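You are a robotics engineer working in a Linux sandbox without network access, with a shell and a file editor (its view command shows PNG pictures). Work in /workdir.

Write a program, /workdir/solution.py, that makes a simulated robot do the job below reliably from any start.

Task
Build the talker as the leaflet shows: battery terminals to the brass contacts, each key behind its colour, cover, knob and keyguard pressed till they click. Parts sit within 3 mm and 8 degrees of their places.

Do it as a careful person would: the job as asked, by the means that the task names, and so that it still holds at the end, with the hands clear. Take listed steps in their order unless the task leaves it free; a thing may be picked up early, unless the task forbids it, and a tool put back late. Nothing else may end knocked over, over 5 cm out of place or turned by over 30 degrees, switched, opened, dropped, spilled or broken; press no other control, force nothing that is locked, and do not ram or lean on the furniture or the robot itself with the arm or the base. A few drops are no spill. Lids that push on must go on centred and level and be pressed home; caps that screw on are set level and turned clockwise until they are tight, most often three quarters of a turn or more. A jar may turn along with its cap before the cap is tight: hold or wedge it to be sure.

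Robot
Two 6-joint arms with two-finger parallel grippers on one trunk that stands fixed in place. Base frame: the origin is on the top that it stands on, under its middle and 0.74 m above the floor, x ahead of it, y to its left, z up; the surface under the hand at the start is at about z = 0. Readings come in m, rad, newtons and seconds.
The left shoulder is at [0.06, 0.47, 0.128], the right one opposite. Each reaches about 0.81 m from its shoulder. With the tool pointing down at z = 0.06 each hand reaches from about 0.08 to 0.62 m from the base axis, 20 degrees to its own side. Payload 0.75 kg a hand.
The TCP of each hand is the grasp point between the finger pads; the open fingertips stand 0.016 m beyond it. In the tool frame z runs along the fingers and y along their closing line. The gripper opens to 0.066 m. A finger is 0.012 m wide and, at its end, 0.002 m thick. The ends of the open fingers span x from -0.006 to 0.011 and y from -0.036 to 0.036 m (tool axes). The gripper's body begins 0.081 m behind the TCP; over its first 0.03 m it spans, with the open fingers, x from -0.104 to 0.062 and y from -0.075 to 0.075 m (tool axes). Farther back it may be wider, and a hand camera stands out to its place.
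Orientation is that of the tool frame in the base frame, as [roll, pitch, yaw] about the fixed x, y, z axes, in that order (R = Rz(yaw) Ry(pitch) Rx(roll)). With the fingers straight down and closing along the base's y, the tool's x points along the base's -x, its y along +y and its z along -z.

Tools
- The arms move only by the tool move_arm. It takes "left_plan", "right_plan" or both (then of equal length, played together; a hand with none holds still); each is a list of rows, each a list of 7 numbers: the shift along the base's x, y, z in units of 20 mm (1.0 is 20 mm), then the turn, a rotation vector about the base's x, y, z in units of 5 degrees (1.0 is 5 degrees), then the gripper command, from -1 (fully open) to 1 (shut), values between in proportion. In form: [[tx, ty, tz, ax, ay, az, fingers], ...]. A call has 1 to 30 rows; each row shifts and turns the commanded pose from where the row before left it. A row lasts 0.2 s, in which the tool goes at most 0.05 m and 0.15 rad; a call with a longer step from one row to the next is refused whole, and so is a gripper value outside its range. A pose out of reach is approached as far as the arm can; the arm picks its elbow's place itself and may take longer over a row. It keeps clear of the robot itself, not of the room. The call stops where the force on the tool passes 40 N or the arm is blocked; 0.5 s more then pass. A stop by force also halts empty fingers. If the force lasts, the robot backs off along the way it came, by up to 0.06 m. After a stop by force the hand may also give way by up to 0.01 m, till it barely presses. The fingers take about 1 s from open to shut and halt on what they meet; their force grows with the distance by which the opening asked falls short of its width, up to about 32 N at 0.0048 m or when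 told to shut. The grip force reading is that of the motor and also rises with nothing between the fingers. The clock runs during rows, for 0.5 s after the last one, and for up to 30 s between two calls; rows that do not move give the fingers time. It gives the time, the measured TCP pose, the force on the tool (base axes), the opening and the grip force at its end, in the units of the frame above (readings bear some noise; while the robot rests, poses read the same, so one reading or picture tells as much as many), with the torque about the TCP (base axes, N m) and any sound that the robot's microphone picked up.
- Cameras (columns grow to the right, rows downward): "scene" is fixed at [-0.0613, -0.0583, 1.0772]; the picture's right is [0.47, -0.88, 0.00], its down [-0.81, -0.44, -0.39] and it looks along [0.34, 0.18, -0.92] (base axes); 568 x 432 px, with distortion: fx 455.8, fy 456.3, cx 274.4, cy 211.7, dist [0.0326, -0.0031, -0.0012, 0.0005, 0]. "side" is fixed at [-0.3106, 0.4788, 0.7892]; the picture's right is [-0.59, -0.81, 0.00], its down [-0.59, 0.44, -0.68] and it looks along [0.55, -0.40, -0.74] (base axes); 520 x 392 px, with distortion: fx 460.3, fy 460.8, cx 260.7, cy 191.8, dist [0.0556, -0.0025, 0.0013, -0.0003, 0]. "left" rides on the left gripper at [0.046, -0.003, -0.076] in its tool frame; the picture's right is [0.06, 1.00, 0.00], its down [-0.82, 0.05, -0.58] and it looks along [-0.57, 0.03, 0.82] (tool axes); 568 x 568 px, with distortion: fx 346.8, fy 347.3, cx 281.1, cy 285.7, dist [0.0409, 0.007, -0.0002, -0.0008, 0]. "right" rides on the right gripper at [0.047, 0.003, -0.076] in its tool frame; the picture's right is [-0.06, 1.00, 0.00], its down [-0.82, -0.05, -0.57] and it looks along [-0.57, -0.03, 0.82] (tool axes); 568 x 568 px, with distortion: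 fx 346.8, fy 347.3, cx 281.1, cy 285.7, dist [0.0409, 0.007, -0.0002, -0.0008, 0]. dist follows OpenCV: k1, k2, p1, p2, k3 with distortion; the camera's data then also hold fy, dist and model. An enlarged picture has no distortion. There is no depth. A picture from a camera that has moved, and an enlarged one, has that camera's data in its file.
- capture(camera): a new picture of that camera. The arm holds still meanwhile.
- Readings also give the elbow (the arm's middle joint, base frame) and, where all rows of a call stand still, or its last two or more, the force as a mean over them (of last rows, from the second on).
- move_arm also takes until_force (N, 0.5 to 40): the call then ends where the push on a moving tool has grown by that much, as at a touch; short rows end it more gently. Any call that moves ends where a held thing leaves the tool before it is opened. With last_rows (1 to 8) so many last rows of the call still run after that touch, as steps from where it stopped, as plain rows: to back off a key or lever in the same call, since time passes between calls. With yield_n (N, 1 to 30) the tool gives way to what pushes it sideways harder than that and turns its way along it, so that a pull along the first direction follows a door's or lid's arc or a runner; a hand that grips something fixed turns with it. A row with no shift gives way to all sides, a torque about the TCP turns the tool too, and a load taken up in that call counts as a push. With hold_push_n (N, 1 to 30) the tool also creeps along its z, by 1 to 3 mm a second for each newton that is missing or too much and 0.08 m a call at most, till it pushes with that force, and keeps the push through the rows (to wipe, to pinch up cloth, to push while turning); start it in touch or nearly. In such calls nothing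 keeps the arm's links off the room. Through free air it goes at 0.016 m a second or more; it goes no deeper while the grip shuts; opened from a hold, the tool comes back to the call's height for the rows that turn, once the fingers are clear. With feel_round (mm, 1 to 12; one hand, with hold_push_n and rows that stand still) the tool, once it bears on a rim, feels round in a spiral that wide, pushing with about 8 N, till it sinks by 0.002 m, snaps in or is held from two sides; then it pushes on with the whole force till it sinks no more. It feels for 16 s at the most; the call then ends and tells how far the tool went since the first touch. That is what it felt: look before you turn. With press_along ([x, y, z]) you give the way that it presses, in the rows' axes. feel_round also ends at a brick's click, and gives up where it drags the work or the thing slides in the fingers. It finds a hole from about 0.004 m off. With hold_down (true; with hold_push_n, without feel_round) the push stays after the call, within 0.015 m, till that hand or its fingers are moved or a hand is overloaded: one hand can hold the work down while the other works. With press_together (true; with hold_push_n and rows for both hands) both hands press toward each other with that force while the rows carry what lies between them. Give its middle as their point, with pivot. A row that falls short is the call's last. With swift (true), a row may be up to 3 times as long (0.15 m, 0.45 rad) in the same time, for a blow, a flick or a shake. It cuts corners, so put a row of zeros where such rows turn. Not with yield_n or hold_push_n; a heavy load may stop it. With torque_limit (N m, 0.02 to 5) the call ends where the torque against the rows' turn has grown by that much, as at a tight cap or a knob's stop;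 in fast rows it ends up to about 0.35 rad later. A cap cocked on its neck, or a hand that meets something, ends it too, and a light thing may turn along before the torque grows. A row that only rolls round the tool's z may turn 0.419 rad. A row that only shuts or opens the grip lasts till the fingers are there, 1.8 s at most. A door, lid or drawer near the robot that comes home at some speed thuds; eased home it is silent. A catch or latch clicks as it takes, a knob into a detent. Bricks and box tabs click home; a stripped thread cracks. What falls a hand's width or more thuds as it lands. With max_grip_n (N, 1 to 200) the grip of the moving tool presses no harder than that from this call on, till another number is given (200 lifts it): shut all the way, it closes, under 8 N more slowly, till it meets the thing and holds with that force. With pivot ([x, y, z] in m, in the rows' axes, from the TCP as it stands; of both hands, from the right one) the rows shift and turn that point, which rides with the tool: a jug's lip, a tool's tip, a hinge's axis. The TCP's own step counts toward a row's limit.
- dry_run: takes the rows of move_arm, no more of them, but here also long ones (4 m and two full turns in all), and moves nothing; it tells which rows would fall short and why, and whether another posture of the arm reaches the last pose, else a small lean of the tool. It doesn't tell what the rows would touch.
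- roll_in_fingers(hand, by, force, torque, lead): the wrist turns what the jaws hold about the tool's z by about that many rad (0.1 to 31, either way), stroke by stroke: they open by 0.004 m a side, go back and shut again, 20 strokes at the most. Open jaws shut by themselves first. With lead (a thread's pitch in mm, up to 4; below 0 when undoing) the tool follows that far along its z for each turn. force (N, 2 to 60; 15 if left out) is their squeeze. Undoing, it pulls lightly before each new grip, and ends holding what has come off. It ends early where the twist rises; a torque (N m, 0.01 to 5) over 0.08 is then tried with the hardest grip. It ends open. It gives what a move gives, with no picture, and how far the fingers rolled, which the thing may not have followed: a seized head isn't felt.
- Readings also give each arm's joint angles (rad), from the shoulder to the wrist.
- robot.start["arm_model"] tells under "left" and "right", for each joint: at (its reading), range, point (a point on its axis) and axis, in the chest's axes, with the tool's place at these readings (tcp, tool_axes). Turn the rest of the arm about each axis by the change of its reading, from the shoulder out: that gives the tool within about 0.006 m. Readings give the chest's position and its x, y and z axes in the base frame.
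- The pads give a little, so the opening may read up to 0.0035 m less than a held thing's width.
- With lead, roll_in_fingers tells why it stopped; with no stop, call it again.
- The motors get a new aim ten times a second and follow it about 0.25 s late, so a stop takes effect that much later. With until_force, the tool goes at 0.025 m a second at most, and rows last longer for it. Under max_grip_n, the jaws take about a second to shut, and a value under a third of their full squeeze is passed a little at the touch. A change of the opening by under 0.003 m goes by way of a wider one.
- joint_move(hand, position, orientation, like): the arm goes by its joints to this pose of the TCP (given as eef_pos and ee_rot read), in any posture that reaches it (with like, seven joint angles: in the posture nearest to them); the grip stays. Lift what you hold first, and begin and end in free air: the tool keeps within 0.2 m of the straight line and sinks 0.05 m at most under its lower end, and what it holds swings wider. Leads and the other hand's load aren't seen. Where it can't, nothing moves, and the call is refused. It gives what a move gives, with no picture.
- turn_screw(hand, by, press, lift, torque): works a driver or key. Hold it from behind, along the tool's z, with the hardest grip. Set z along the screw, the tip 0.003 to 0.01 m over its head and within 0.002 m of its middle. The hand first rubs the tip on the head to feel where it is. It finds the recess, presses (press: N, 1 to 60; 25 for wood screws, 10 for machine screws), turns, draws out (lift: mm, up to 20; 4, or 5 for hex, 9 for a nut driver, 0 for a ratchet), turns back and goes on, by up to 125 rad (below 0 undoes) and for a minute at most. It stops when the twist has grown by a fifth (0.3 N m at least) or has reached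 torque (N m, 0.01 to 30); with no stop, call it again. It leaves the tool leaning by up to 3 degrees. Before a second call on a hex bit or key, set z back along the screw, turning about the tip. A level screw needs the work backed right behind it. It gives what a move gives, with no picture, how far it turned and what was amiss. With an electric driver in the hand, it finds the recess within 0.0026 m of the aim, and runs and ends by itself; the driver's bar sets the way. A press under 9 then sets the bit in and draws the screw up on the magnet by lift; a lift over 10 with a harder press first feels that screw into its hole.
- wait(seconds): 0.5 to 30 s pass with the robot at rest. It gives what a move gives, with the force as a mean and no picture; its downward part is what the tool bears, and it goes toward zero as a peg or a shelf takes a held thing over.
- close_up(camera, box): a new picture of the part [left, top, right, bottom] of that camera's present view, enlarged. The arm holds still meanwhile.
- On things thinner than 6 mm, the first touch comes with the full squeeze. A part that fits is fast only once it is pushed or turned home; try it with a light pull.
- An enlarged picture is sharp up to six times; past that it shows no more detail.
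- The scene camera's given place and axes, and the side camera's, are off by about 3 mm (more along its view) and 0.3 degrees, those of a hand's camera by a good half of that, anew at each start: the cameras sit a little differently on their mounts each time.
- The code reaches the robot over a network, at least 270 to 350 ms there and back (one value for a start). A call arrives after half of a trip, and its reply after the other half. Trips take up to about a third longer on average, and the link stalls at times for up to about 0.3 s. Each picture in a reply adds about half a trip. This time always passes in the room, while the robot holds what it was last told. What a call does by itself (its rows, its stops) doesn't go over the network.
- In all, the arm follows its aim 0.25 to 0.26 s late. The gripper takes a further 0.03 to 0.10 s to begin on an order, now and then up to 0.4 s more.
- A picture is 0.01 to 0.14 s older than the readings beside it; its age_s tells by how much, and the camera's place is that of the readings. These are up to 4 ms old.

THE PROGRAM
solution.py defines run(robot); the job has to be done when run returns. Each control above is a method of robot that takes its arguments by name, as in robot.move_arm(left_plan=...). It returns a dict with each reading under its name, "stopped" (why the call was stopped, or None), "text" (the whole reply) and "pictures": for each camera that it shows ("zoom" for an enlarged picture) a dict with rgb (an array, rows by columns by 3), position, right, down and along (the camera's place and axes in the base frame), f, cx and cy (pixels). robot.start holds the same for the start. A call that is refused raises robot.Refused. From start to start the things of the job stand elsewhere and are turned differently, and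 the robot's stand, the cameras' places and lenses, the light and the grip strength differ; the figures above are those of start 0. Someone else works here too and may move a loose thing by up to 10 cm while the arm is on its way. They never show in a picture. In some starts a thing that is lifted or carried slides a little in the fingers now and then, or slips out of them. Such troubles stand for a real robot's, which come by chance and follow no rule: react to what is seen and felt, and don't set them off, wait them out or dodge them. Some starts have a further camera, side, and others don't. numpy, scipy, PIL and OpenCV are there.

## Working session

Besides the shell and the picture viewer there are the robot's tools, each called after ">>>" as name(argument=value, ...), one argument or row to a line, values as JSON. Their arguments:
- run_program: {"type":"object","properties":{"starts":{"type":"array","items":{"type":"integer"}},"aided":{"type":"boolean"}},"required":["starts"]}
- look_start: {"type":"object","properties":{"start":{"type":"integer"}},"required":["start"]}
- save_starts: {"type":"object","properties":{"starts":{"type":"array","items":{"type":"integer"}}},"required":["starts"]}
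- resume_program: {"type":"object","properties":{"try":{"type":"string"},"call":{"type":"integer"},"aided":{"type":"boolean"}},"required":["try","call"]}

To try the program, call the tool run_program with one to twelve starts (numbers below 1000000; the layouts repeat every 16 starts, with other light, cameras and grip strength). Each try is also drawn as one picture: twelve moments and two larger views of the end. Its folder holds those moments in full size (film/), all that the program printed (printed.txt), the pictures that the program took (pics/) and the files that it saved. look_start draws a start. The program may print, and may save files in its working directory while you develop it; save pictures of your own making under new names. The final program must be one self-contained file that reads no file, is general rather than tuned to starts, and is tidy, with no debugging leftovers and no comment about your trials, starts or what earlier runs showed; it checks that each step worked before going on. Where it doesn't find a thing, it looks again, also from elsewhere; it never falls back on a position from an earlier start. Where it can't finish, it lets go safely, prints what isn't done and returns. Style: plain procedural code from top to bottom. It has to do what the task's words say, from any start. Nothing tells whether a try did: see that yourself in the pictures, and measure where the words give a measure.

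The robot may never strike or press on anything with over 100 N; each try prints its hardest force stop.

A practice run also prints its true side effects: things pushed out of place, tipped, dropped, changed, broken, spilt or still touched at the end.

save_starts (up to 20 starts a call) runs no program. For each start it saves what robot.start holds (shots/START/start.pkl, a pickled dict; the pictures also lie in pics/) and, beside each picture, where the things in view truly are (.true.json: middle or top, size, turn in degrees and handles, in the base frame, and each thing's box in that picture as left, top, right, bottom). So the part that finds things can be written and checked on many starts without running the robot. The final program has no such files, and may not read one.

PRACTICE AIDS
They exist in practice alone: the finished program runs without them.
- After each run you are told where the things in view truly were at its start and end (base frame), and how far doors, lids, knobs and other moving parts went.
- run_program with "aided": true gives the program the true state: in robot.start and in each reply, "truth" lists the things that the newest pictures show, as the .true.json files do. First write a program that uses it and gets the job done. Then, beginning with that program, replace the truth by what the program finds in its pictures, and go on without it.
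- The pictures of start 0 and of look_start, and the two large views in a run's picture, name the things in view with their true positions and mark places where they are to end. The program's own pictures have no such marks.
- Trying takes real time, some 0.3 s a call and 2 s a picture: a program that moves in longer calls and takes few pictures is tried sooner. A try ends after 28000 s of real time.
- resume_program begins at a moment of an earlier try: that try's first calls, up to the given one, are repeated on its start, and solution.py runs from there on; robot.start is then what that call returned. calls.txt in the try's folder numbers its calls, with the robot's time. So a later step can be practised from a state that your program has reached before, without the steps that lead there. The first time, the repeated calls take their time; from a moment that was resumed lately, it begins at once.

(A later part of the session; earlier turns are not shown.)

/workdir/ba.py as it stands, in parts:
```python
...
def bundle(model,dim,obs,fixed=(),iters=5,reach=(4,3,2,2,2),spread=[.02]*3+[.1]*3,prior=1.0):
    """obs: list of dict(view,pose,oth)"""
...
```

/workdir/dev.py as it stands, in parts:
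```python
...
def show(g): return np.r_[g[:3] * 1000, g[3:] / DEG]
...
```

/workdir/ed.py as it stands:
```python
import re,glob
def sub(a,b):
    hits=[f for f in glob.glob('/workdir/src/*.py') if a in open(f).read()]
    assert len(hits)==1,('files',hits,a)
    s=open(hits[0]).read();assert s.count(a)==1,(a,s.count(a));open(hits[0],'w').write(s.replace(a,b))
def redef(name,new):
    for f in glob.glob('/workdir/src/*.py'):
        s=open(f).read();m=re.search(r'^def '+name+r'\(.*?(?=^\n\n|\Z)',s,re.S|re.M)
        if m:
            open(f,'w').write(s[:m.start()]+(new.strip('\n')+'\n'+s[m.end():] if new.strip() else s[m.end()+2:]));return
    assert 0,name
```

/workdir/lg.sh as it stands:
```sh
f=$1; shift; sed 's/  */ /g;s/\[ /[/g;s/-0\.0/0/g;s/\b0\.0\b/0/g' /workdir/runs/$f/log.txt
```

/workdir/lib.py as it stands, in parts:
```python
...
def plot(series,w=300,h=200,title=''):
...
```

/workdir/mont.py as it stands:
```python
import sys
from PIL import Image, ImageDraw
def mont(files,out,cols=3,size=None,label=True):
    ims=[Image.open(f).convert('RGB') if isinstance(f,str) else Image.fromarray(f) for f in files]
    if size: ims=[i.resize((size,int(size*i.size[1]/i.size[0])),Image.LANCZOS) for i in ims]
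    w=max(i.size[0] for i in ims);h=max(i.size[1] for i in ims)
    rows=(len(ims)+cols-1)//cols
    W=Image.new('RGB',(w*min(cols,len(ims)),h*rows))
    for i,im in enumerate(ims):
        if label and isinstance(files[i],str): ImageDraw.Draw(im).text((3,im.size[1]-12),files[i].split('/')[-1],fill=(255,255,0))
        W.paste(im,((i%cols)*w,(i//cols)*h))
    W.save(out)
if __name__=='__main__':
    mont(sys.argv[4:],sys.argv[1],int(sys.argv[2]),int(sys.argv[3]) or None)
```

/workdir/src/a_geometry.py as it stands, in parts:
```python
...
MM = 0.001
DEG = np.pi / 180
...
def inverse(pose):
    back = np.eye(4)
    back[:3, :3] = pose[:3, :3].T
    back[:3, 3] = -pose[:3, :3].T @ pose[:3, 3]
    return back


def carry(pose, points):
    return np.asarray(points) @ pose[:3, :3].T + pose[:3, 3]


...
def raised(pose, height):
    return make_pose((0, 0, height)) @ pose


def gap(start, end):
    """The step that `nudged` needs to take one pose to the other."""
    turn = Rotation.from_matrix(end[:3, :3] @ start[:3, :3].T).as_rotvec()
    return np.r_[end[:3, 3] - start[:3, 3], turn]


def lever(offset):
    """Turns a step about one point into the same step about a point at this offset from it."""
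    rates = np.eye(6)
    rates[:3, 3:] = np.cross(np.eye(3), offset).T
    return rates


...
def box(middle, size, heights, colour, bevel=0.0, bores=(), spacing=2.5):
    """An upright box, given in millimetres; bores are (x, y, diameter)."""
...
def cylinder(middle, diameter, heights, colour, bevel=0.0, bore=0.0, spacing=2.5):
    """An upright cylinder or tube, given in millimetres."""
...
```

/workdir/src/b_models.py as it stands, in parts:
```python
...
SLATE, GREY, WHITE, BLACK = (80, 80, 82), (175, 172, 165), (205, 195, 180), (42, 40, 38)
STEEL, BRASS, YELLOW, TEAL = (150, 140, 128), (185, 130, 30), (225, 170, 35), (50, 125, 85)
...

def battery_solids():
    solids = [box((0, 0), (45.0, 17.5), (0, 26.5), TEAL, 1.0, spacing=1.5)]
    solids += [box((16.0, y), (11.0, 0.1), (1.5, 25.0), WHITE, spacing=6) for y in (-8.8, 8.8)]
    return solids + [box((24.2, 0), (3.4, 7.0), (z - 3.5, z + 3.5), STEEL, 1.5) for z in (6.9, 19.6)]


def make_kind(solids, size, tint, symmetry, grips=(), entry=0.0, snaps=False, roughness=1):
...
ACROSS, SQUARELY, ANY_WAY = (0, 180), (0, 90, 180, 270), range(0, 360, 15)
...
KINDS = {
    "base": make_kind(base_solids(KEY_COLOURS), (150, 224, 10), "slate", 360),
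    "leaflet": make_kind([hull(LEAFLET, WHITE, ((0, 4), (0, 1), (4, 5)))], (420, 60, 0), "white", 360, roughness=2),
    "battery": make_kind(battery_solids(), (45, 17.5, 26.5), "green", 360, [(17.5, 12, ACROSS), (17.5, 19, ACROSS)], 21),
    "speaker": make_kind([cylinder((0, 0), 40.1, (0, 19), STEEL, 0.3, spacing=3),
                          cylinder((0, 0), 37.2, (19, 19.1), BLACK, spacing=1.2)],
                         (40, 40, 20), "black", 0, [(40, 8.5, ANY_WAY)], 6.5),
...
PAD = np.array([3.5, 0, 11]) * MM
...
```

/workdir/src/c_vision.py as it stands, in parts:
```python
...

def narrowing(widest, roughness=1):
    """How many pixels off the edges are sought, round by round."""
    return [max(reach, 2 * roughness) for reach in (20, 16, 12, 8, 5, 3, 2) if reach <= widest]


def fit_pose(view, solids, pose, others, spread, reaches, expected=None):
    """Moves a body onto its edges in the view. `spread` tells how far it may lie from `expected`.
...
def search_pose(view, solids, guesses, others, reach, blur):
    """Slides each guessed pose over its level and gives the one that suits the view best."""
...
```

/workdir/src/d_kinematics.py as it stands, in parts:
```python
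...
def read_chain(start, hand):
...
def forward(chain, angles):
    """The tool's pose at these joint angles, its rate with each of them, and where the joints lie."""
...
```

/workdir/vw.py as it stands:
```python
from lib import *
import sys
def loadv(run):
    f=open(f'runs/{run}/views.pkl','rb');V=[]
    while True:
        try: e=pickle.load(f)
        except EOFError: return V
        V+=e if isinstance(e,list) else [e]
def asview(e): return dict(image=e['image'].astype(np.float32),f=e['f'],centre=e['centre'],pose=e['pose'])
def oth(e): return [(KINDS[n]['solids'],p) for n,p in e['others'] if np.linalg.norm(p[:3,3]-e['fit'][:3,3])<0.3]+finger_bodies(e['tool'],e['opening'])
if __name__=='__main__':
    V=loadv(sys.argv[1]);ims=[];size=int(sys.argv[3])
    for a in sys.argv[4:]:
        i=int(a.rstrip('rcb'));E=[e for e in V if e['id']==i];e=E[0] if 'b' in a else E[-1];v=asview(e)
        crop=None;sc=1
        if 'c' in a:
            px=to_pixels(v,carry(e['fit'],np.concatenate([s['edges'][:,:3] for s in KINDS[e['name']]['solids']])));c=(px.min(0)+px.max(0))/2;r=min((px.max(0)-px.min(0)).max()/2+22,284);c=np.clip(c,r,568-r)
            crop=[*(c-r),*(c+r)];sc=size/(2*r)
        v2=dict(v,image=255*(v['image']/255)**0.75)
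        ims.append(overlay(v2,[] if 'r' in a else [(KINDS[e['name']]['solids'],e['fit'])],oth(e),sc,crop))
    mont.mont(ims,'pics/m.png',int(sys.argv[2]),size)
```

```bash
cd /workdir && bash lg.sh 018_start7 | sed -n '/^PLAN switch 2.43/,/^SET switch 13.1/p' | cut -c1-125; bash lg.sh 018_start11 | sed -n '/^PLAN battery/,/^SEATED/p' | grep -v creep | cut -c1-125
```

```text
PLAN switch 2.43 left 10 9.000000000000002 False
 travel 197 right [299.8 -490.1 277.9] miss [-3.5 -1.8 -10.0 -0.3 0.8 -0.6] q [-0.1 -0.4 1.7 0.1 1.8 -0.1] t 508
 travel 198 left [423.6 65.1 104.4] miss [4.1 -3.1 15.0 -0.9 -0.3 -0.2] q [0.8 0.6 1.2 0 1.2 0.1] t 512
 sight 199 switch True m 0.88 n 128 tool [0 0 0.1 0 0 0] thing [-0.7 -1.6 0 -0.2] rest [0.4 -0.3 -1.0 -0.3 0.2 0]
 creep 200 dz -26.8 z 62.8 miss [0.2 2.0 -0.3 0.1 0.1 0.2] F [-10.1 11.7 -0.7]
 sight 201 switch True m 0.80 n 120 tool [0 0 0 0 0 0] thing [0.4 0.2 0 0] rest [0.1 -0.1 -0.3 -0.3 0.2 0]
 creep 202 dz -24.8 z 39.3 miss [-1.2 1.6 -1.1 0.1 -0.2 -0.1] F [0.7 -2.0 3.7]
 creep 203 dz -3.8 z 33.3 miss [-0.4 -0.3 2.1 0 -0.1 0] F [10.7 -11.6 1.4]
 creep 205 dz 88.0 z 112.4 miss [0.2 0.3 9.6 -1.0 -0.7 0] F [0.7 -0.2 -6.3]
 creep 206 dz 9.6 z 123.0 miss [0.9 0.4 -1.0 0.3 0.1 -0.1] F [13.4 -15.5 1.9]
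 held 207 switch True m 0.99 n 66 [-1.3 0 0.3 0.1 -0.3 -0.1] open 7.9
 travel 208 left [290.1 24.5 122.1] miss [-2.6 0.7 -7.0 0.5 -0.3 0.1] q [1.1 0.4 1.4 0 1.2 0] t 534
 held 209 switch True m 0.71 n 48 [0 0 0.2 0 0 -0.1] open 7.9
 sight 209 base True m 0.92 n 264 tool [0.1 0.6 -0.3 0 0 -0.1] thing [0 0 0 0] rest [0 -0.1 0 0 0 0]
 creep 210 dz -58.9 z 72.4 miss [1.5 -1.5 -2.3 0.4 0.4 -0.3] F [1.5 -1.3 4.6]
 creep 211 dz -10.1 z 65.7 miss [1.0 0.9 -3.4 0.5 0.4 0.2] F [-1.6 2.1 2.2]
 creep 212 dz -3.4 z 59.7 miss [1.7 -0.9 2.6 -0.2 -0.5 0.4] F [-5.8 10.8 -0.9]
 held 213 switch True m 0.64 n 40 [3.5 0.2 -4.6 0 2.1 -0.2] open 7.9
 sight 213 base True m 0.90 n 174 tool [0.1 0.1 -0.2 0 0 0] thing [0 0 0 0] rest [0 0 0 0 0 0]
 creep 214 dz -7.8 z 51.9 miss [-0.9 0.4 0.1 -0.3 -0.2 0.3] F [1.4 -1.7 4.6]
 creep 215 dz -1.0 z 49.5 miss [-0.6 0.3 1.3 0.2 0.1 -0.1] F [5.9 -10.6 1.3]
 creep 216 dz -9.0 z 49.1 miss [-0.5 1.2 -8.6 0.8 0.3 -0.5] F [-1.7 3.4 15.3]
SET switch 8.7 7.6 0
 creep 217 dz 5.8 z 52.9 miss [2.1 0.1 2.0 -0.4 0 0.2] F [-4.6 9.5 -1.9]
 held 218 switch True m 0.58 n 38 [3.6 0.9 -5.1 -0.1 2.2 -0.2] open 7.9
 sight 218 base True m 0.87 n 156 tool [0 0.1 0.1 0 0 0] thing [0 0 0 0] rest [0.1 -0.1 -0.1 0 0 0]
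 creep 219 dz -4.8 z 49.5 miss [0.6 1.8 -1.6 0.1 -0.2 0.3] F [2.6 -7.6 6.7]
 creep 220 dz -1.6 z 49.5 miss [0.7 1.4 -1.5 0.5 -0.1 -0.1] F [4.2 -11.4 6.8]
 creep 221 dz -1.5 z 49.3 miss [1.0 1.2 -1.3 0.7 0.1 -0.1] F [-1.2 -2.4 15.8]
 creep 222 dz -1.3 z 49.3 miss [0.9 1.1 -1.4 0.2 0 0.2] F [-5.8 6.3 11.1]
 creep 223 dz -1.4 z 49.2 miss [0.9 1.0 -1.3 0.1 0 0.2] F [-1.3 -1.0 16.5]
 creep 224 dz -1.3 z 49.2 miss [1.0 0.8 -1.2 0 0.4 0] F [-2.3 -3.9 19.7]
 creep 225 dz -9.0 z 49.0 miss [0.8 0.9 -8.8 0.5 0.3 0.1] F [-5.9 1.3 25.7]
SET switch 12.6 7.8 0
 held 226 switch False m 0.46 n 32 [2.7 -0.9 -4.1 0 2.0 0] open 7.9
 sight 226 base True m 0.83 n 172 tool [-0.1 0 0.1 0 0 0] thing [0 0 0 0] rest [0.1 0 -0.1 0 0 0]
 creep 227 dz -1.0 z 49.2 miss [1.8 1.4 -1.3 0.1 0 0] F [-13.0 14.7 22.0]
 !! 228 move_arm stopped in row 4 (left hand): the force on the tool passed its limit at 45 N (the readings are from after th
 creep 228 dz -9.0 z 49.5 miss [1.7 2.4 -9.4 0.4 -0.1 0.4] F [-0.3 0.3 2.8]
SET switch 13.1 0 0
PLAN battery 10.36 left 30 17.5 False
 travel 37 left [41.4 121.6 100.1] miss [0.1 0.3 -3.8 -1.3 -1.2 1.6] q [1.8 -0.1 2.2 -0.6 0.8 -1.9] t 175
 sight 38 battery True m 0.86 n 75 tool [0 -0.2 0.4 0 0 0] thing [0.2 -1.4 0 0.7] rest [0.6 -1.0 -5.0 0 0.1 0]
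 sight 40 battery True m 0.86 n 73 tool [0.1 -0.2 0.1 0 0 0] thing [-0.3 0.7 0 -0.5] rest [0 0 -0.2 -0.2 -0.5 0]
 held 45 battery True m 0.99 n 44 [0 0.1 -1.7 0 -3.8 -0.1] open 16.7
 travel 48 left [262.6 88.2 117.7] miss [3.8 -0.2 0.7 -0.7 -3.0 0] q [1.0 0.1 2.0 0.5 0.7 2.2] t 209
 held 49 battery True m 0.84 n 43 [0.1 0 -0.2 0 0 -0.1] open 16.7
 sight 49 base True m 0.95 n 531 tool [0 0.7 -0.7 0.1 0.1 0.1] thing [0 0 0 0] rest [0 0 0.1 0 0 0]
 held 52 battery True m 0.92 n 42 [0.5 0.2 0.1 0 1.6 -0.1] open 16.7
 sight 52 base True m 0.95 n 434 tool [0 -0.1 -0.1 0 0 0] thing [0 0 0 0] rest [0 0 0.1 0 0 0]
SET battery 20.6 4.9 0
 held 58 battery True m 0.89 n 42 [0 0.1 -0.1 0 0 -0.1] open 16.7
 sight 58 base True m 0.95 n 392 tool [0 0.2 0 0 0 0] thing [0 0 0 0] rest [0 -0.1 0 0 0 0]
SET battery 21.7 4.2 0
 held 64 battery True m 0.86 n 39 [0 0.1 -0.1 0 0 0] open 16.7
 sight 64 base True m 0.94 n 383 tool [-0.2 0.3 0 0 0 0] thing [0 0 0 0] rest [0.1 -0.4 0 0 0 0]
SET battery 20.7 6.2 0
 held 74 battery True m 0.86 n 42 [0.1 -0.2 -0.3 0 0 -0.1] open 16.7
 sight 74 base True m 0.93 n 366 tool [-0.2 0.4 0.1 0 0 0] thing [0 0 0 0] rest [0.1 -0.4 -0.2 0 0 0]
SET battery 0.7 0 0
 travel 87 left [243.2 124.0 116.6] miss [0.5 0.3 -1.6 -3.9 -3.7 1.5] q [1.1 0 2.0 0 0.9 0] t 297
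 sight 88 base True m 0.95 n 784 tool [-0.6 1.1 -0.2 0 0.1 -0.2] thing [0 0 0 0] rest [0 -0.2 -0.2 0 0 0]
 sight 88 battery True m 0.81 n 99 tool [0 0 0 0 0 0] thing [-0.4 -0.2 -0.1 0] rest [0.1 -0.3 -0.5 -0.2 -0.2 0]
SEATED battery [-0.4 -0.2 -0.1 -0.1 -0.1 0]
```

```bash
cd /workdir && python3 vw.py 018_start7 4 400 207c 209c 213c 213cr; cp pics/m.png pics/m1.png; python3 - <<'EOF'
import re
s=open('/workdir/vw.py').read()
s=s.replace("e=E[0] if 'b' in a else E[-1]","e=([x for x in E if (x['name']=='base')==('b' in a)] or E)[-1]")
open('/workdir/vw.py','w').write(s)
EOF
cat > stack.py <<'EOF'
import sys
from PIL import Image
I=[Image.open(f'pics/{n}.png') for n in sys.argv[1:]];c=Image.new('RGB',(max(i.width for i in I),sum(i.height for i in I)));y=0
for i in I: c.paste(i,(0,y));y+=i.height
c.save('pics/m2.png')
EOF
python3 vw.py 018_start7 4 380 207c 209c 213c 213cr; cp pics/m.png pics/m1.png;python3 vw.py 018_start11 4 380 40c 45c 52c 58c; python3 stack.py m1 m
```

```text
(no output)
```

View /workdir/pics/m2.png

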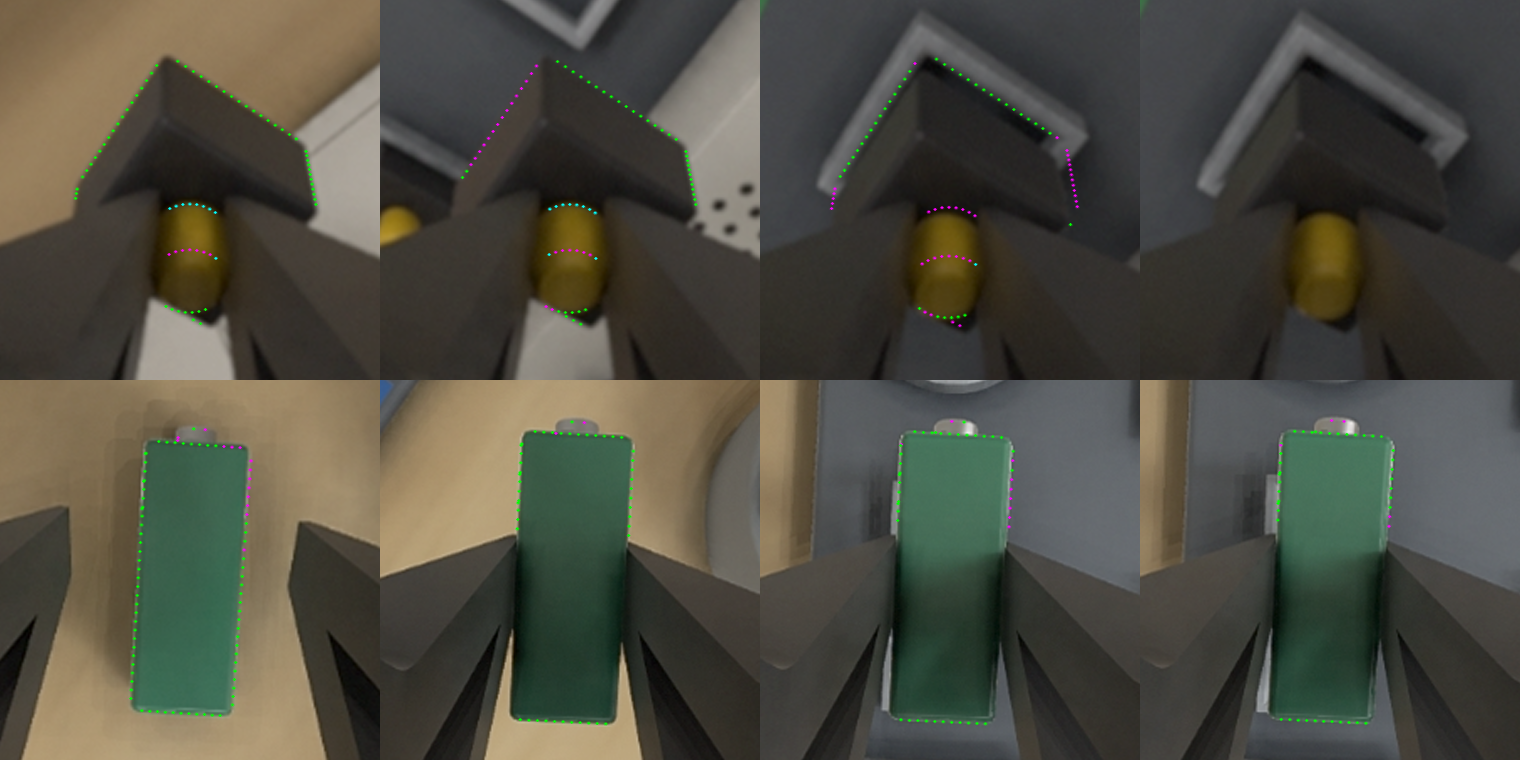

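```bash
cd /workdir && cat > slides.py <<'EOF'
import re,glob,sys
import numpy as np
first={}
for f in sorted(sum((glob.glob(f'/workdir/runs/{r}_*/log.txt') for r in sys.argv[1:]),[])):
    n=0;touched=False
    for a in open(f):
        if a.startswith('PLAN'): n=0;touched=False
        if a.startswith('SET'): touched=True
        m=re.match(r'\s+held (\d+) ([a-z ]+) (True|False) m ([\d.]+) n (\d+) \[(.*)\]',a)
        if m:
            g=np.array(m[6].split(),float);n+=1
            if n==1: first.setdefault(m[2].split()[-1],[]).append(g)
            if (np.abs(g).max()>1.2 and n>1) or np.abs(g).max()>3: print(f.split('/')[-2],m[1],m[2],n,'T'*touched,m[4],g)
for k,v in first.items(): print(k,len(v),np.mean(v,0).round(1),np.std(v,0).round(1))
EOF
python3 slides.py 013 016 018
```

```text
013_start1 264 green key 2  0.94 [-0.3  0.1  3.5 -0.1 -1.1 -0. ]
016_start0 260 green key 4 T 0.80 [-0.4 -0.1  2.2 -0.  -7.3 -0. ]
016_start11 45 battery 1  0.98 [-0.8  0.2 -1.6  0.  -4.6  0. ]
016_start13 80 speaker 2  0.99 [-1.3  0.1  1.5  0.1  0.6  0. ]
016_start13 215 switch 3  0.98 [ -5.9  -0.1  -2.2  -0.  -16.6   0. ]
016_start13 224 switch 4 T 0.89 [ 6.   0.2  2.1 -0.1 16.5  0.2]
016_start14 235 blue key 1  0.95 [-0.7 -0.1  4.8 -0.  -1.6 -0. ]
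016_start2 99 cover 2  0.97 [-0.8 -0.1  4.9  0.1 -3.3 -0.1]
016_start2 330 keyguard 4 T 0.97 [ 0.6  0.  -0.1 -0.   1.6 -0. ]
018_start11 45 battery 1  0.99 [-0.   0.1 -1.7  0.  -3.8 -0.1]
018_start11 52 battery 3  0.92 [ 0.5  0.2  0.1  0.   1.6 -0.1]
018_start13 78 speaker 2  1.00 [-1.3  0.1  1.4  0.1  0.7  0.1]
018_start3 46 battery 2  0.67 [-0.8 -0.   3.2  0.1 -0.3 -0.1]
018_start6 45 battery 2  0.51 [-1.2 -0.1  1.3  0.1 -1.8  0. ]
018_start6 70 speaker 2  1.00 [-1.3 -0.   1.4  0.1  0.4  0. ]
018_start6 324 keyguard 4 T 0.97 [-1.1 -0.  -0.   0.1 -2.5  0. ]
018_start6 339 keyguard 5 T 0.97 [ 0.7  0.  -0.1 -0.   1.8  0. ]
018_start7 68 battery 2  0.44 [11.2  2.9  0.3  0.1  9.2  1.2]
018_start7 213 switch 3  0.64 [ 3.5  0.2 -4.6 -0.   2.1 -0.2]
018_start7 218 switch 4 T 0.58 [ 3.6  0.9 -5.1 -0.1  2.2 -0.2]
018_start7 226 switch 5 T 0.46 [ 2.7 -0.9 -4.1  0.   2.  -0. ]
018_start7 230 switch 6 T 0.50 [ 7.5 -0.1 -1.8  0.   6.5  0.4]
018_start7 238 switch 7 T 0.58 [4.9 0.8 1.4 0.  3.1 0.2]
018_start7 252 switch 8 T 0.53 [ 1.2 -0.2 -1.4  0.1  1.4 -0.3]
018_start7 313 switch 3  0.90 [ 1.1  0.   1.4  0.   4.9 -0.1]
battery 15 [ 0.2  0.  -0.3  0.1 -0.3  0. ] [0.9 0.1 0.8 0.1 1.6 0.2]
speaker 15 [-0.4  0.  -0.1 -0.1 -1.1  0.1] [0.6 0.1 0.6 0.1 0.8 0.1]
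cover 14 [-0.3 -0.   0.1  0.1 -0.1 -0. ] [0.4 0.1 0.4 0.1 0.1 0.1]
knob 13 [-0.3  0.2  0.6  0.  -0.   0. ] [0.4 0.1 0.6 0.  0.2 0. ]
switch 39 [-0.   0.   0.   0.  -0.3 -0. ] [0.5 0.1 0.5 0.1 0.2 0.2]
key 36 [ 0.  -0.1 -0.3  0.  -0.1 -0. ] [0.6 0.1 0.9 0.1 0.3 0. ]
keyguard 12 [-0.2  0.  -0.2 -0.1 -0.2  0. ] [0.7 0.1 0.2 0.1 0.1 0.1]
```

```bash
cd /workdir && wc -l ba*.py && cat ba4.py | cut -c1-260 && cat ba.py | cut -c1-220
```

```text
  34 ba.py
  55 ba2.py
  19 ba3.py
  22 ba4.py
 130 total
from vw import *
from ba import bundle
V=[e for e in loadv('012_start3') if e['name']=='base' and e['ok'] and e['id']<150]+[e for e in loadv('011_start3') if e['name']=='base'][::2]
def model(d):
    def fr(x,y,size,wall,top):
        w=[]
        for s in (-1,1):
            w.append(box((x+s*(size[0]-wall)/2,y),(wall,size[1]),(10,top),GREY,d['fb']));w.append(box((x,y+s*(size[1]-wall)/2),(size[0],wall),(10,top),GREY,d['fb']))
        return w
    S=[box((0,0),(d['px'],d['py']),(d['p0'],10),SLATE,d['pb'],spacing=4)]
    for c,y in KEY_PLACES.items():
        S.append(box((d['lx'],y),(d['lw'],d['ll']),(10.9,11),KEY_COLOURS[c]));S+=fr(d['fr'],y,(d['fs'],d['fs']),d['fw'],d['ft'])
    S+=fr(d['br'],d['by'],(d['bw'],d['bl']),d['bwall'],d['bt'])
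    S.append(box((d['br'],d['cy']),(d['cw'],d['ct']),(18,d['ch']),BRASS,.8))
    S.append(cylinder((d['br'],d['ry']),d['rd'],(10,d['rt']),GREY,1.0,d['ri']))
    for dia,h in ((16,(10,d['s1'])),(9,(d['s1'],d['s2'])),(6,(d['s2'],d['s3']))): S.append(cylinder((d['br'],d['sy']),dia,h,STEEL,.5))
    return S+[box((x,y),(d['rl'],d['rw']),(8,d['rh']),GREY,d['rb']) for x in (d['fr'],d['br']) for y in (-d['ryy'],d['ryy'])]
D=dict(px=149.8,py=223.5,p0=0.5,pb=2.5,lx=-63.7,lw=15.7,ll=57,fr=-23.8,fs=28.8,fw=2.8,ft=16.9,fb=1,br=42.3,by=58,bw=24.9,bl=55.7,bwall=3,bt=18.4,cy=30.8,cw=13,ct=3.5,ch=34.2,ry=-18,rd=47.4,rt=16.3,ri=41,s1=22.1,s2=40.6,s3=55,sy=-74,rl=50.6,rw=6,rh=17.2,rb=1.7,
O=[dict(view=asview(e),pose=raised(e['fit'],-5*MM),oth=oth(e)) for e in V]
F=pickle.load(open('fits5.pkl','rb'));Ls={s:pickle.load(open(f'runs/005_start{s}/log.pkl','rb'))[0] for s in range(3)}
O+=[dict(o,view=make_view(Ls[o['s']][o['i']]['pic']),pose=o['pose']@make_pose((0,0,-5*MM))) for o in F if o['h'] in('left','right')][::5]
d=bundle(model,D,O,iters=8,reach=(4,3,3,2))
from lib import *
from scipy.spatial import cKDTree
def bundle(model,dim,obs,fixed=(),iters=5,reach=(4,3,2,2,2),spread=[.02]*3+[.1]*3,prior=1.0):
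    """obs: list of dict(view,pose,oth)"""
    dim=dict(dim);keys=[k for k in dim if k not in fixed]
    for it in range(iters):
        rc=reach[min(it,len(reach)-1)]
        for k in keys: dim[k]+=1e-3*np.random.rand()
        M=model(dim);Ms=[model({**dim,k:dim[k]+1e-6}) for k in keys]
        H=np.eye(len(keys))*prior;g=np.zeros(len(keys));ms=[];rs=[]
        for o in obs:
            v=o['view'];sp=np.array(o.get('spread',spread))
            f=fit_pose(v,M,o['pose'],o['oth'],sp,(rc,));o['pose']=p=f['pose'];ms.append(f['match'])
            e=visible_edges(v,M,p,o['oth'])
            if len(e['points'])<10: continue
            off,st=find_edges(v,e,p,rc);J=edge_slopes(v,e,p)
            eye=carry(inverse(p),v['pose'][:3,3]);P=edge_points(M,eye)[1];idx=cKDTree(P).query(e['points'])[1]
            D=np.stack([((edge_points(m,eye)[1]-P)[idx]@p[:3,:3].T*J[:,:3]).sum(1)/1e-6 for m in Ms],1)
            w=np.clip(st/12,0,1)**2*e['crisp']/(1+(off/(0.4*rc))**2)**2*(abs(D).max(1)<100)
            A=J.T@(J*w[:,None])+np.diag(sp**-2.);Bm=J.T@(D*w[:,None]);Ai=np.linalg.inv(A)
            H+=D.T@(D*w[:,None])-Bm.T@Ai@Bm;g+=D.T@(w*off)-Bm.T@Ai@(J.T@(w*off))
            rs.append(np.sqrt((w*off**2).sum()/w.sum()))
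        d=np.linalg.solve(H,g)*1.3
        for k,x in zip(keys,d): dim[k]+=float(np.clip(x,-1.5,1.5))
        if it in (0,iters-1): print(it,round(np.mean(ms),3),round(np.mean(rs),3),round(abs(d).max(),2))
    sd=np.sqrt(np.diag(np.linalg.inv(H)))
    print(', '.join(f'{k}={dim[k]:.2f}' for k in dim))
    print('weak:',[k for k,s in zip(keys,sd) if s>0.15])
    return dim
if __name__=='__main__':
    F=pickle.load(open('fits5.pkl','rb'))
    Ls={s:pickle.load(open(f'runs/005_start{s}/log.pkl','rb'))[0] for s in range(3)}
    obs=[dict(o,view=make_view(Ls[o['s']][o['i']]['pic'])) for o in F if o['h'] in('left','right')][::2]
    d=bundle(base_model,DIM,obs,fixed=('pitch','lz'),iters=12,reach=(5,4,4,3,3,3,2))
```

```bash
cd /workdir && python3 - <<'EOF'
s=open('ba.py').read()
s=s.replace("f=fit_pose(v,M,o['pose'],o['oth'],sp,(rc,));","f=fit_pose(v,M,o['pose'],o['oth'],sp,(rc,),o.get('anchor'));")
s=s.replace("Bm.T@Ai@(J.T@(w*off))","Bm.T@Ai@(J.T@(w*off)+sp**-2.*gap(p,o.get('anchor',p)))")
open('ba.py','w').write(s)
EOF
cat > ba5.py <<'EOF'
from vw import *
from ba import bundle
name=sys.argv[1];O=[];R=[]
for run in sorted(glob.glob('runs/01[68]_*')):
    if run.endswith('016_start13') or run.endswith('016_start11'): continue
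    for e in loadv(run[5:]):
        if e['name']==name and e['mode']=='rest' and e['ok'] and e['thing'][2,3]<0.003:
            O.append(dict(view=asview(e),pose=e['fit'],anchor=e['thing'],oth=oth(e),spread=[.005,.005,.0004,.003,.003,.1]));R.append(show(gap(e['thing'],e['fit']))[2])
print(name,len(O),np.mean(R),np.std(R))
def bat(d):
    S=[box((0,0),(d['l'],d['w']),(0,d['h']),TEAL,d['b'],spacing=1.5)]
    S+=[box((d['bx'],y),(d['bl'],0.1),(1.5,25),WHITE,spacing=6) for y in (-d['w']/2-.05,d['w']/2+.05)]
    return S+[box((d['tx'],0),(3.4,d['tw']),(z-3.5,z+3.5),STEEL,1.5) for z in (6.9,19.6)]
def spk(d): return [cylinder((0,0),d['d'],(0,d['h']),STEEL,.3,spacing=3),cylinder((0,0),d['i'],(d['t']-.1,d['t']),BLACK,spacing=1.2)]
def knob(d): return [cylinder((0,0),d['d'],(0,9),BLACK,.3,spacing=1),cylinder((0,0),d['e'],(9,d['h']),BLACK,.3,spacing=.7)]
M={'battery':(bat,dict(l=45,w=17.5,h=26.5,b=1,bx=16,bl=11,tx=24.2,tw=7)),'speaker':(spk,dict(d=40.1,h=19,i=37.2,t=19.6)),'knob':(knob,dict(d=21,e=22.3,h=19))}
if name in M: bundle(*M[name],O,iters=7,reach=(4,3,3,2) if name!='knob' else (5,))
EOF
(python3 ba5.py battery; python3 ba5.py switch; python3 ba5.py cover) > o1.txt & (python3 ba5.py speaker; python3 ba5.py knob; python3 ba5.py "red key") > o2.txt; wait; cat o1.txt o2.txt
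```

```text
battery 34 -2.9722371677829766 2.9543496518686254
0 0.849 0.575 0.93
6 0.839 0.242 0.07
l=45.20, w=16.94, h=26.32, b=1.14, bx=16.34, bl=11.14, tx=24.07, tw=4.85
weak: ['h', 'b', 'bl', 'tx', 'tw']
switch 62 0.1316403068372277 0.6813912136511467
cover 21 -0.034006024415742464 0.32178788502408373
speaker 20 0.4101141267105156 0.704339823423034
0 0.953 0.484 0.38
6 0.88 0.26 0.01
d=39.97, h=19.24, i=37.02, t=19.74
weak: ['h', 't']
knob 20 -0.42576999748870514 1.545404662161373
0 0.996 0.673 0.46
6 0.995 0.681 0.0
d=20.36, e=22.23, h=19.24
weak: ['d', 'h']
red key 20 -0.48644361897573163 0.553907723590711
```

```bash
cd /workdir && python3 - <<'EOF'
from ed import *
redef('battery_solids','''
def battery_solids():
    solids = [box((0, 0), (45.2, 17.0), (0, 26.4), TEAL, 1.1, spacing=1.5)]
    solids += [box((16.3, y), (11.1, 0.1), (1.5, 25.0), WHITE, spacing=6) for y in (-8.55, 8.55)]
    return solids + [box((24.1, 0), (3.4, 5.5), (z - 3.5, z + 3.5), STEEL, 1.5) for z in (6.9, 19.6)]
''')
sub('''cylinder((0, 0), 40.1, (0, 19), STEEL, 0.3, spacing=3),
                          cylinder((0, 0), 37.2, (19, 19.1), BLACK''','''cylinder((0, 0), 40.0, (0, 19.3), STEEL, 0.3, spacing=3),
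                          cylinder((0, 0), 37.0, (19.6, 19.7), BLACK''')
sub('[(17.5, 12, ACROSS), (17.5, 19, ACROSS)]','[(17.2, 12, ACROSS), (17.2, 19, ACROSS)]')
EOF
cat > t13.py <<'EOF'
from vw import *
def levels(e,hold):
    kind=KINDS[e['name']];pose=e['tool']@hold;v=asview(e);others=oth(e);out=[]
    axes=lever(pose[:3,3]-carry(e['tool'],PAD))@np.kron(np.eye(2),e['tool'][:3,:3])
    for slide, widest in ((MM, 5), (3 * MM, 12), (6 * MM, 20)):
        spread = axes @ np.diag([slide, 0.6 * MM, slide, 0.4 * DEG, 12 * slide, 0.7 * DEG]) ** 2 @ axes.T
        start = pose
        if slide > 5 * MM: start = search_pose(v, kind["solids"], [raised(start, -drop * MM) for drop in (0, 4, 8)], others, 40, 3)
        f = fit_pose(v, kind["solids"], start, others, spread, narrowing(widest, kind["roughness"]), pose)
        out.append((f['match'],show(gap(hold,inverse(e['tool'])@f['pose']))[[0,2,4]].round(1)))
        if f['match']>0.88: break
    return out
for run in sys.argv[1:]:
  for run in glob.glob('runs/'+run):
    prev=None
    for e in loadv(run[5:]):
        if e['mode']=='rest' and e['name']!='base': prev=None
        if e['mode']=='held':
            if prev is not None and not (run.endswith('018_start7') and 213<e['id']<260) and not (run.endswith('016_start13') and e['id']==224):
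                L=levels(e,prev)
                if L[0][0]<0.8 or np.abs(L[0][1]).max()>0.9: print(run[5:].replace('start',''),e['id'],e['name'],' '.join(f'{m:.2f}{g}'.replace('  ',' ') for m,g in L))
            prev=inverse(e['tool'])@e['thing']
EOF
(python3 t13.py '013*' '016*' > o1.txt & python3 t13.py '018*' > o2.txt; wait; cat o1.txt o2.txt | sed 's/  */ /g')
```

```text
013_5 47 battery 0.66[ 0. -0.1 -0. ] 0.65[-1.2 1.1 -1. ] 0.22[7.8 6.6 6.7]
013_1 47 battery 0.72[ 0.1 -0.2 0. ] 0.77[ 0.2 -0.5 0.1] 0.35[14.1 4.1 9.9]
013_1 217 switch 0.78[ 0.1 -0.2 -0. ] 0.77[ 0.1 -0.2 -0.1] 0.58[ 4.9 -0.8 11.8]
013_1 264 green key 0.42[0.3 0.3 0. ] 0.94[-0.3 3.5 -1.1]
013_0 46 battery 0.47[-0. -0.2 -0.1] 0.49[ 0. -0.7 -0.2] 0.39[8.4 7.2 7.8]
013_0 49 battery 0.64[ 0.4 -0.2 0.1] 0.77[ 0.6 -2.3 1.1] 0.72[ 2.1 13.3 4.1]
013_0 207 switch 0.72[-0.2 0.3 0.1] 0.73[-0.3 0.6 0.3] 0.74[-0.4 0.7 0.3]
013_0 209 switch 0.76[-0.1 0.2 -0.2] 0.76[-0.2 0.2 -0.2] 0.76[-0.2 0.1 -0.2]
016_2 49 battery 0.79[ 0.7 -0.6 0.3] 0.86[ 0.9 -1.4 1. ] 0.83[ 0.9 -1.6 1.4]
016_2 99 cover 0.97[-0.8 4.9 -3.3]
016_2 220 switch 0.80[ 0.1 -0.1 -0. ] 0.80[ 0.1 -0.2 -0. ] 0.76[ 4. 0.9 12.5]
016_2 330 keyguard 0.97[ 0.6 -0.1 1.6]
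016_13 46 battery 0.69[ 0.2 -0. 0.1] 0.75[ 0.8 -2.5 1.7] 0.54[ 8.1 -10.7 8.5]
016_13 48 battery 0.80[ 0.4 -0.6 0.1] 0.84[ 0.9 -1.6 1.4] 0.54[2.8 7.2 6.5]
016_13 80 speaker 0.99[-1.1 1.6 0.5]
016_13 184 switch 0.80[-0. 0.1 0.1] 0.79[0. 0. 0.4] 0.79[0.1 0. 0.5]
016_13 187 switch 0.75[-0.2 0.4 0. ] 0.75[-0.3 0.5 0. ] 0.73[-0.3 0.5 0. ]
016_13 245 switch 0.78[ 0.2 -0.2 -0. ] 0.78[ 0.2 -0.3 -0.1] 0.78[ 0.2 -0.3 -0.1]
016_14 47 battery 0.77[ 0.6 -0.8 0.2] 0.77[ 0.8 -0.8 1.7] 0.76[ 0.9 -0.9 2.2]
016_14 130 knob 1.00[-0.2 1.2 -0.1]
016_14 191 switch 0.76[ 0.1 -0.2 -0.1] 0.78[ 0.1 -0.3 -0.2] 0.59[ 5.2 -1.5 11.5]
016_14 216 switch 0.79[ 0.1 -0.1 -0.2] 0.79[ 0. -0.2 -0.3] 0.79[ 0. -0.2 -0.4]
016_14 238 blue key 0.78[ 0.2 -0.4 0.1] 0.77[ 0.2 -0.3 0.4] 0.79[ 0.5 -2. -3.1]
016_5 49 battery 0.73[ 0.7 -0.9 -0. ] 0.91[ 1.1 -1.5 0.8]
016_5 163 switch 0.57[-0. 0. 0.] 0.58[-0. 0.1 0.1] 0.43[ 8.4 -15.2 -1.1]
016_5 166 switch 0.71[-0.2 0.4 -0.2] 0.71[-0.3 0.4 -1. ] 0.69[-0.3 0.1 -2.2]
016_5 219 switch 0.79[-0.5 0.8 -0.2] 0.56[ 5. -8.1 0.2] 0.60[ 5. -8.4 -0.3]
016_5 332 keyguard 0.94[-0.4 -0.1 -1. ]
016_11 49 battery 0.61[ 0.2 -0.4 0.1] 0.62[ 0.4 -1.1 0.1] 0.63[ 0.4 -1.1 0.2]
016_11 52 battery 0.67[ 0.2 -0.7 0.1] 0.73[ 0.4 -1.5 0.2] 0.69[ 0.4 -1.7 0.3]
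016_0 46 battery 0.65[ 0.1 -0.5 -0. ] 0.64[ 0.3 -0.8 0.4] 0.38[6.5 6.3 4.7]
016_0 49 battery 0.66[ 1.1 -0.2 0.3] 0.64[1.8 7.4 2.1] 0.77[ 1.3 10.2 0.6]
016_0 71 speaker 0.78[ 0.4 0.2 -0.1] 0.80[ 0.1 0.5 -0.5] 0.80[ 0. 0.5 -0.6]
016_0 175 switch 0.47[-0. 0.3 -0.1] 0.43[ 2. -5.3 -1.2] 0.28[ 0.9 9.2 -1.5]
016_0 250 green key 0.62[ 0.5 -0.7 0.2] 0.61[ 0.6 -0.9 0.3] 0.61[ 0.7 -1.2 -0.3]
016_0 260 green key 0.61[ 0. -0.7 0.1] 0.58[ 0.1 -0.9 0.2] 0.78[-0.4 2.1 -7.4]
018_7 68 battery 0.41[ 0.1 -0. -0. ] 0.39[ 0.1 0.1 -0.3] 0.38[10.2 1.9 0.4]
018_7 71 battery 0.68[ 0.2 -0.2 -0.1] 0.72[ 0.3 -0.7 -0.1] 0.63[ 4.5 -6.2 -5. ]
018_7 91 speaker 0.79[0.3 0.1 0.1] 0.79[0.4 0.1 0.1] 0.79[0.4 0.1 0.1]
018_7 209 switch 0.72[-0. 0.2 -0. ] 0.71[-0.1 0.3 0. ] 0.71[-0.1 0.3 0. ]
018_7 213 switch 0.45[ 0.8 -0.8 0.4] 0.64[ 3.5 -4.7 2.1] 0.66[ 3.6 -5.4 1.3]
018_7 285 switch 0.79[ 0.2 -0.3 0.1] 0.55[ 3.2 -2.1 3.4] 0.66[ 3.5 -0.9 9. ]
018_7 336 blue key 0.72[ 0.5 -1.1 -0.1] 0.73[ 0.7 -1.4 -0.1] 0.71[ 0.7 -1.4 0. ]
018_7 339 blue key 0.79[ 0. -0.1 -0. ] 0.81[ 0.1 -0.3 -0. ] 0.77[ 0.2 -0.3 0.1]
018_3 46 battery 0.72[0.2 1.5 0.1] 0.79[0.2 2. 0.6] 0.33[8.5 5.1 5.7]
018_3 49 battery 0.64[ 0.8 -0.8 0.1] 0.82[ 1.7 -2. 1.8] 0.70[ 2.5 11.7 2.4]
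018_4 50 battery 0.97[ 0.7 -1.1 -0.1]
018_4 191 switch 0.75[-0.2 0.1 -0.3] 0.74[-0.3 0.2 -0.6] 0.66[3.2 1.2 9.1]
018_4 226 switch 0.80[-0.6 0.8 -0.3] 0.78[-0.8 1. -0.5] 0.65[ 5.7 -3.9 8.5]
018_13 49 battery 0.75[ 0.1 -0.1 0. ] 0.69[ 0.2 -0.4 0.3] 0.69[8.6 5.8 6.5]
018_13 52 battery 0.78[ 0.8 -0.1 0.2] 0.84[ 1.1 -1.9 0.8] 0.67[ 3.1 12.8 4.7]
018_13 78 speaker 1.00[-1.2 1.6 0.5]
018_13 187 switch 0.96[-0.4 1. 0.3]
018_13 210 switch 0.86[-0.7 1.1 -0.1] 0.78[-1. 1.5 -0.2] 0.80[-7.8 10.9 -1.6]
018_13 213 switch 0.80[ 0.4 -0.5 0.1] 0.80[ 0.5 -0.6 0.1] 0.80[ 0.5 -0.7 0.2]
018_13 236 blue key 0.77[ 0.1 -0.3 0. ] 0.78[ 0.1 -0.3 0.1] 0.76[ 0.5 -2.6 -5.7]
018_6 45 battery 0.44[ 0.1 0.2 -0.2] 0.54[-0.1 0.7 -0.5] 0.44[9.6 1.9 0.3]
018_6 48 battery 0.56[ 0.8 -0.1 0.1] 0.66[ 1.5 -1. 1.8] 0.58[2.8 9.3 4.3]
018_6 70 speaker 1.00[-1.2 1.4 0.3]
018_6 206 switch 0.79[ 0.1 -0.2 -0.1] 0.79[ 0.1 -0.3 -0.1] 0.79[ 0.1 -0.3 -0.1]
018_6 253 green key 0.80[ 0.1 -0.2 0. ] 0.82[ 0.1 -0.3 -0. ] 0.54[ 0.8 -1. 0.2]
018_6 324 keyguard 0.97[-1.1 -0. -2.5]
018_6 339 keyguard 0.97[ 0.7 -0.1 1.8]
018_11 49 battery 0.75[ 0.1 -0.3 0. ] 0.78[ 0.2 -0.3 0.1] 0.84[0.6 0.2 1.8]
018_11 58 battery 0.80[-0. -0.1 0. ] 0.80[-0. -0.1 0.1] 0.81[0.8 0.7 3. ]
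018_11 64 battery 0.79[-0. -0.1 0. ] 0.79[-0. -0.1 0. ] 0.83[0.6 0.5 2.3]
018_11 74 battery 0.75[ 0. -0.2 0. ] 0.77[ 0.1 -0.3 0.1] 0.77[ 0.1 -0. 0.5]
```

```bash
cd /workdir && cat > t14.py <<'EOF'
from lib import *
import sys
rows=[]
for run in sorted(glob.glob('runs/018_*')):
    s=int(run.split('start')[1]);st=pickle.load(open(f'shots/{s}/start.pkl','rb'));M=pickle.load(open(run+'/moves.pkl','rb'));last={}
    for m in M:
        ch=read_chain(st,m['hand']);J=forward(ch,m['after'])[1];tau=J.T@np.r_[m['force'],m['torque']]
        if m['hand'] in last and m.get('goal') is not None and len(m['course']):
            rows.append(dict(s=s,h=m['hand'],cmd=m['course'][-1]-m['before'],got=m['after']-m['before'],want=m['goal']-m['before'],t0=last[m['hand']],t1=tau,strain=m['strain'],J=J,F=m['force'],q=m['after'],n=len(m['course']),id=m['n']))
        last[m['hand']]=tau
pickle.dump(rows,open('rows.pkl','wb'))
R=[r for r in rows if r['F'][2]<7]
A={k:np.array([r[k] for r in R]) for k in R[0]};print(len(R));ims=[]
for j in (0,1,2,4):
    lag=(A['cmd']-A['got'])[:,j]/DEG;dt=(A['t1']-A['t0'])[:,j]
    ims.append(plot([(dt[A['s']==s],lag[A['s']==s],0) for s in set(A['s'])],400,260,f'j{j} lag vs dtau'))
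for j in (0,1,2,4):
    ims.append(plot([(np.clip(A['got'][A['s']==s,j]/DEG,-2,2),A['t1'][A['s']==s,j],0) for s in set(A['s'])],400,260,f'j{j} tau vs moved'))
for j in (0,1,2,4):
    k=abs(A['want'][:,j])<2*DEG
    ims.append(plot([(A['want'][k&(A['s']==s),j]/DEG,(A['got']-A['want'])[k&(A['s']==s),j]/DEG,0) for s in set(A['s'])],400,260,f'j{j} over vs want'))
mont.mont(ims,'pics/m.png',4,400)
EOF
python3 t14.py
```

```text
1055
```

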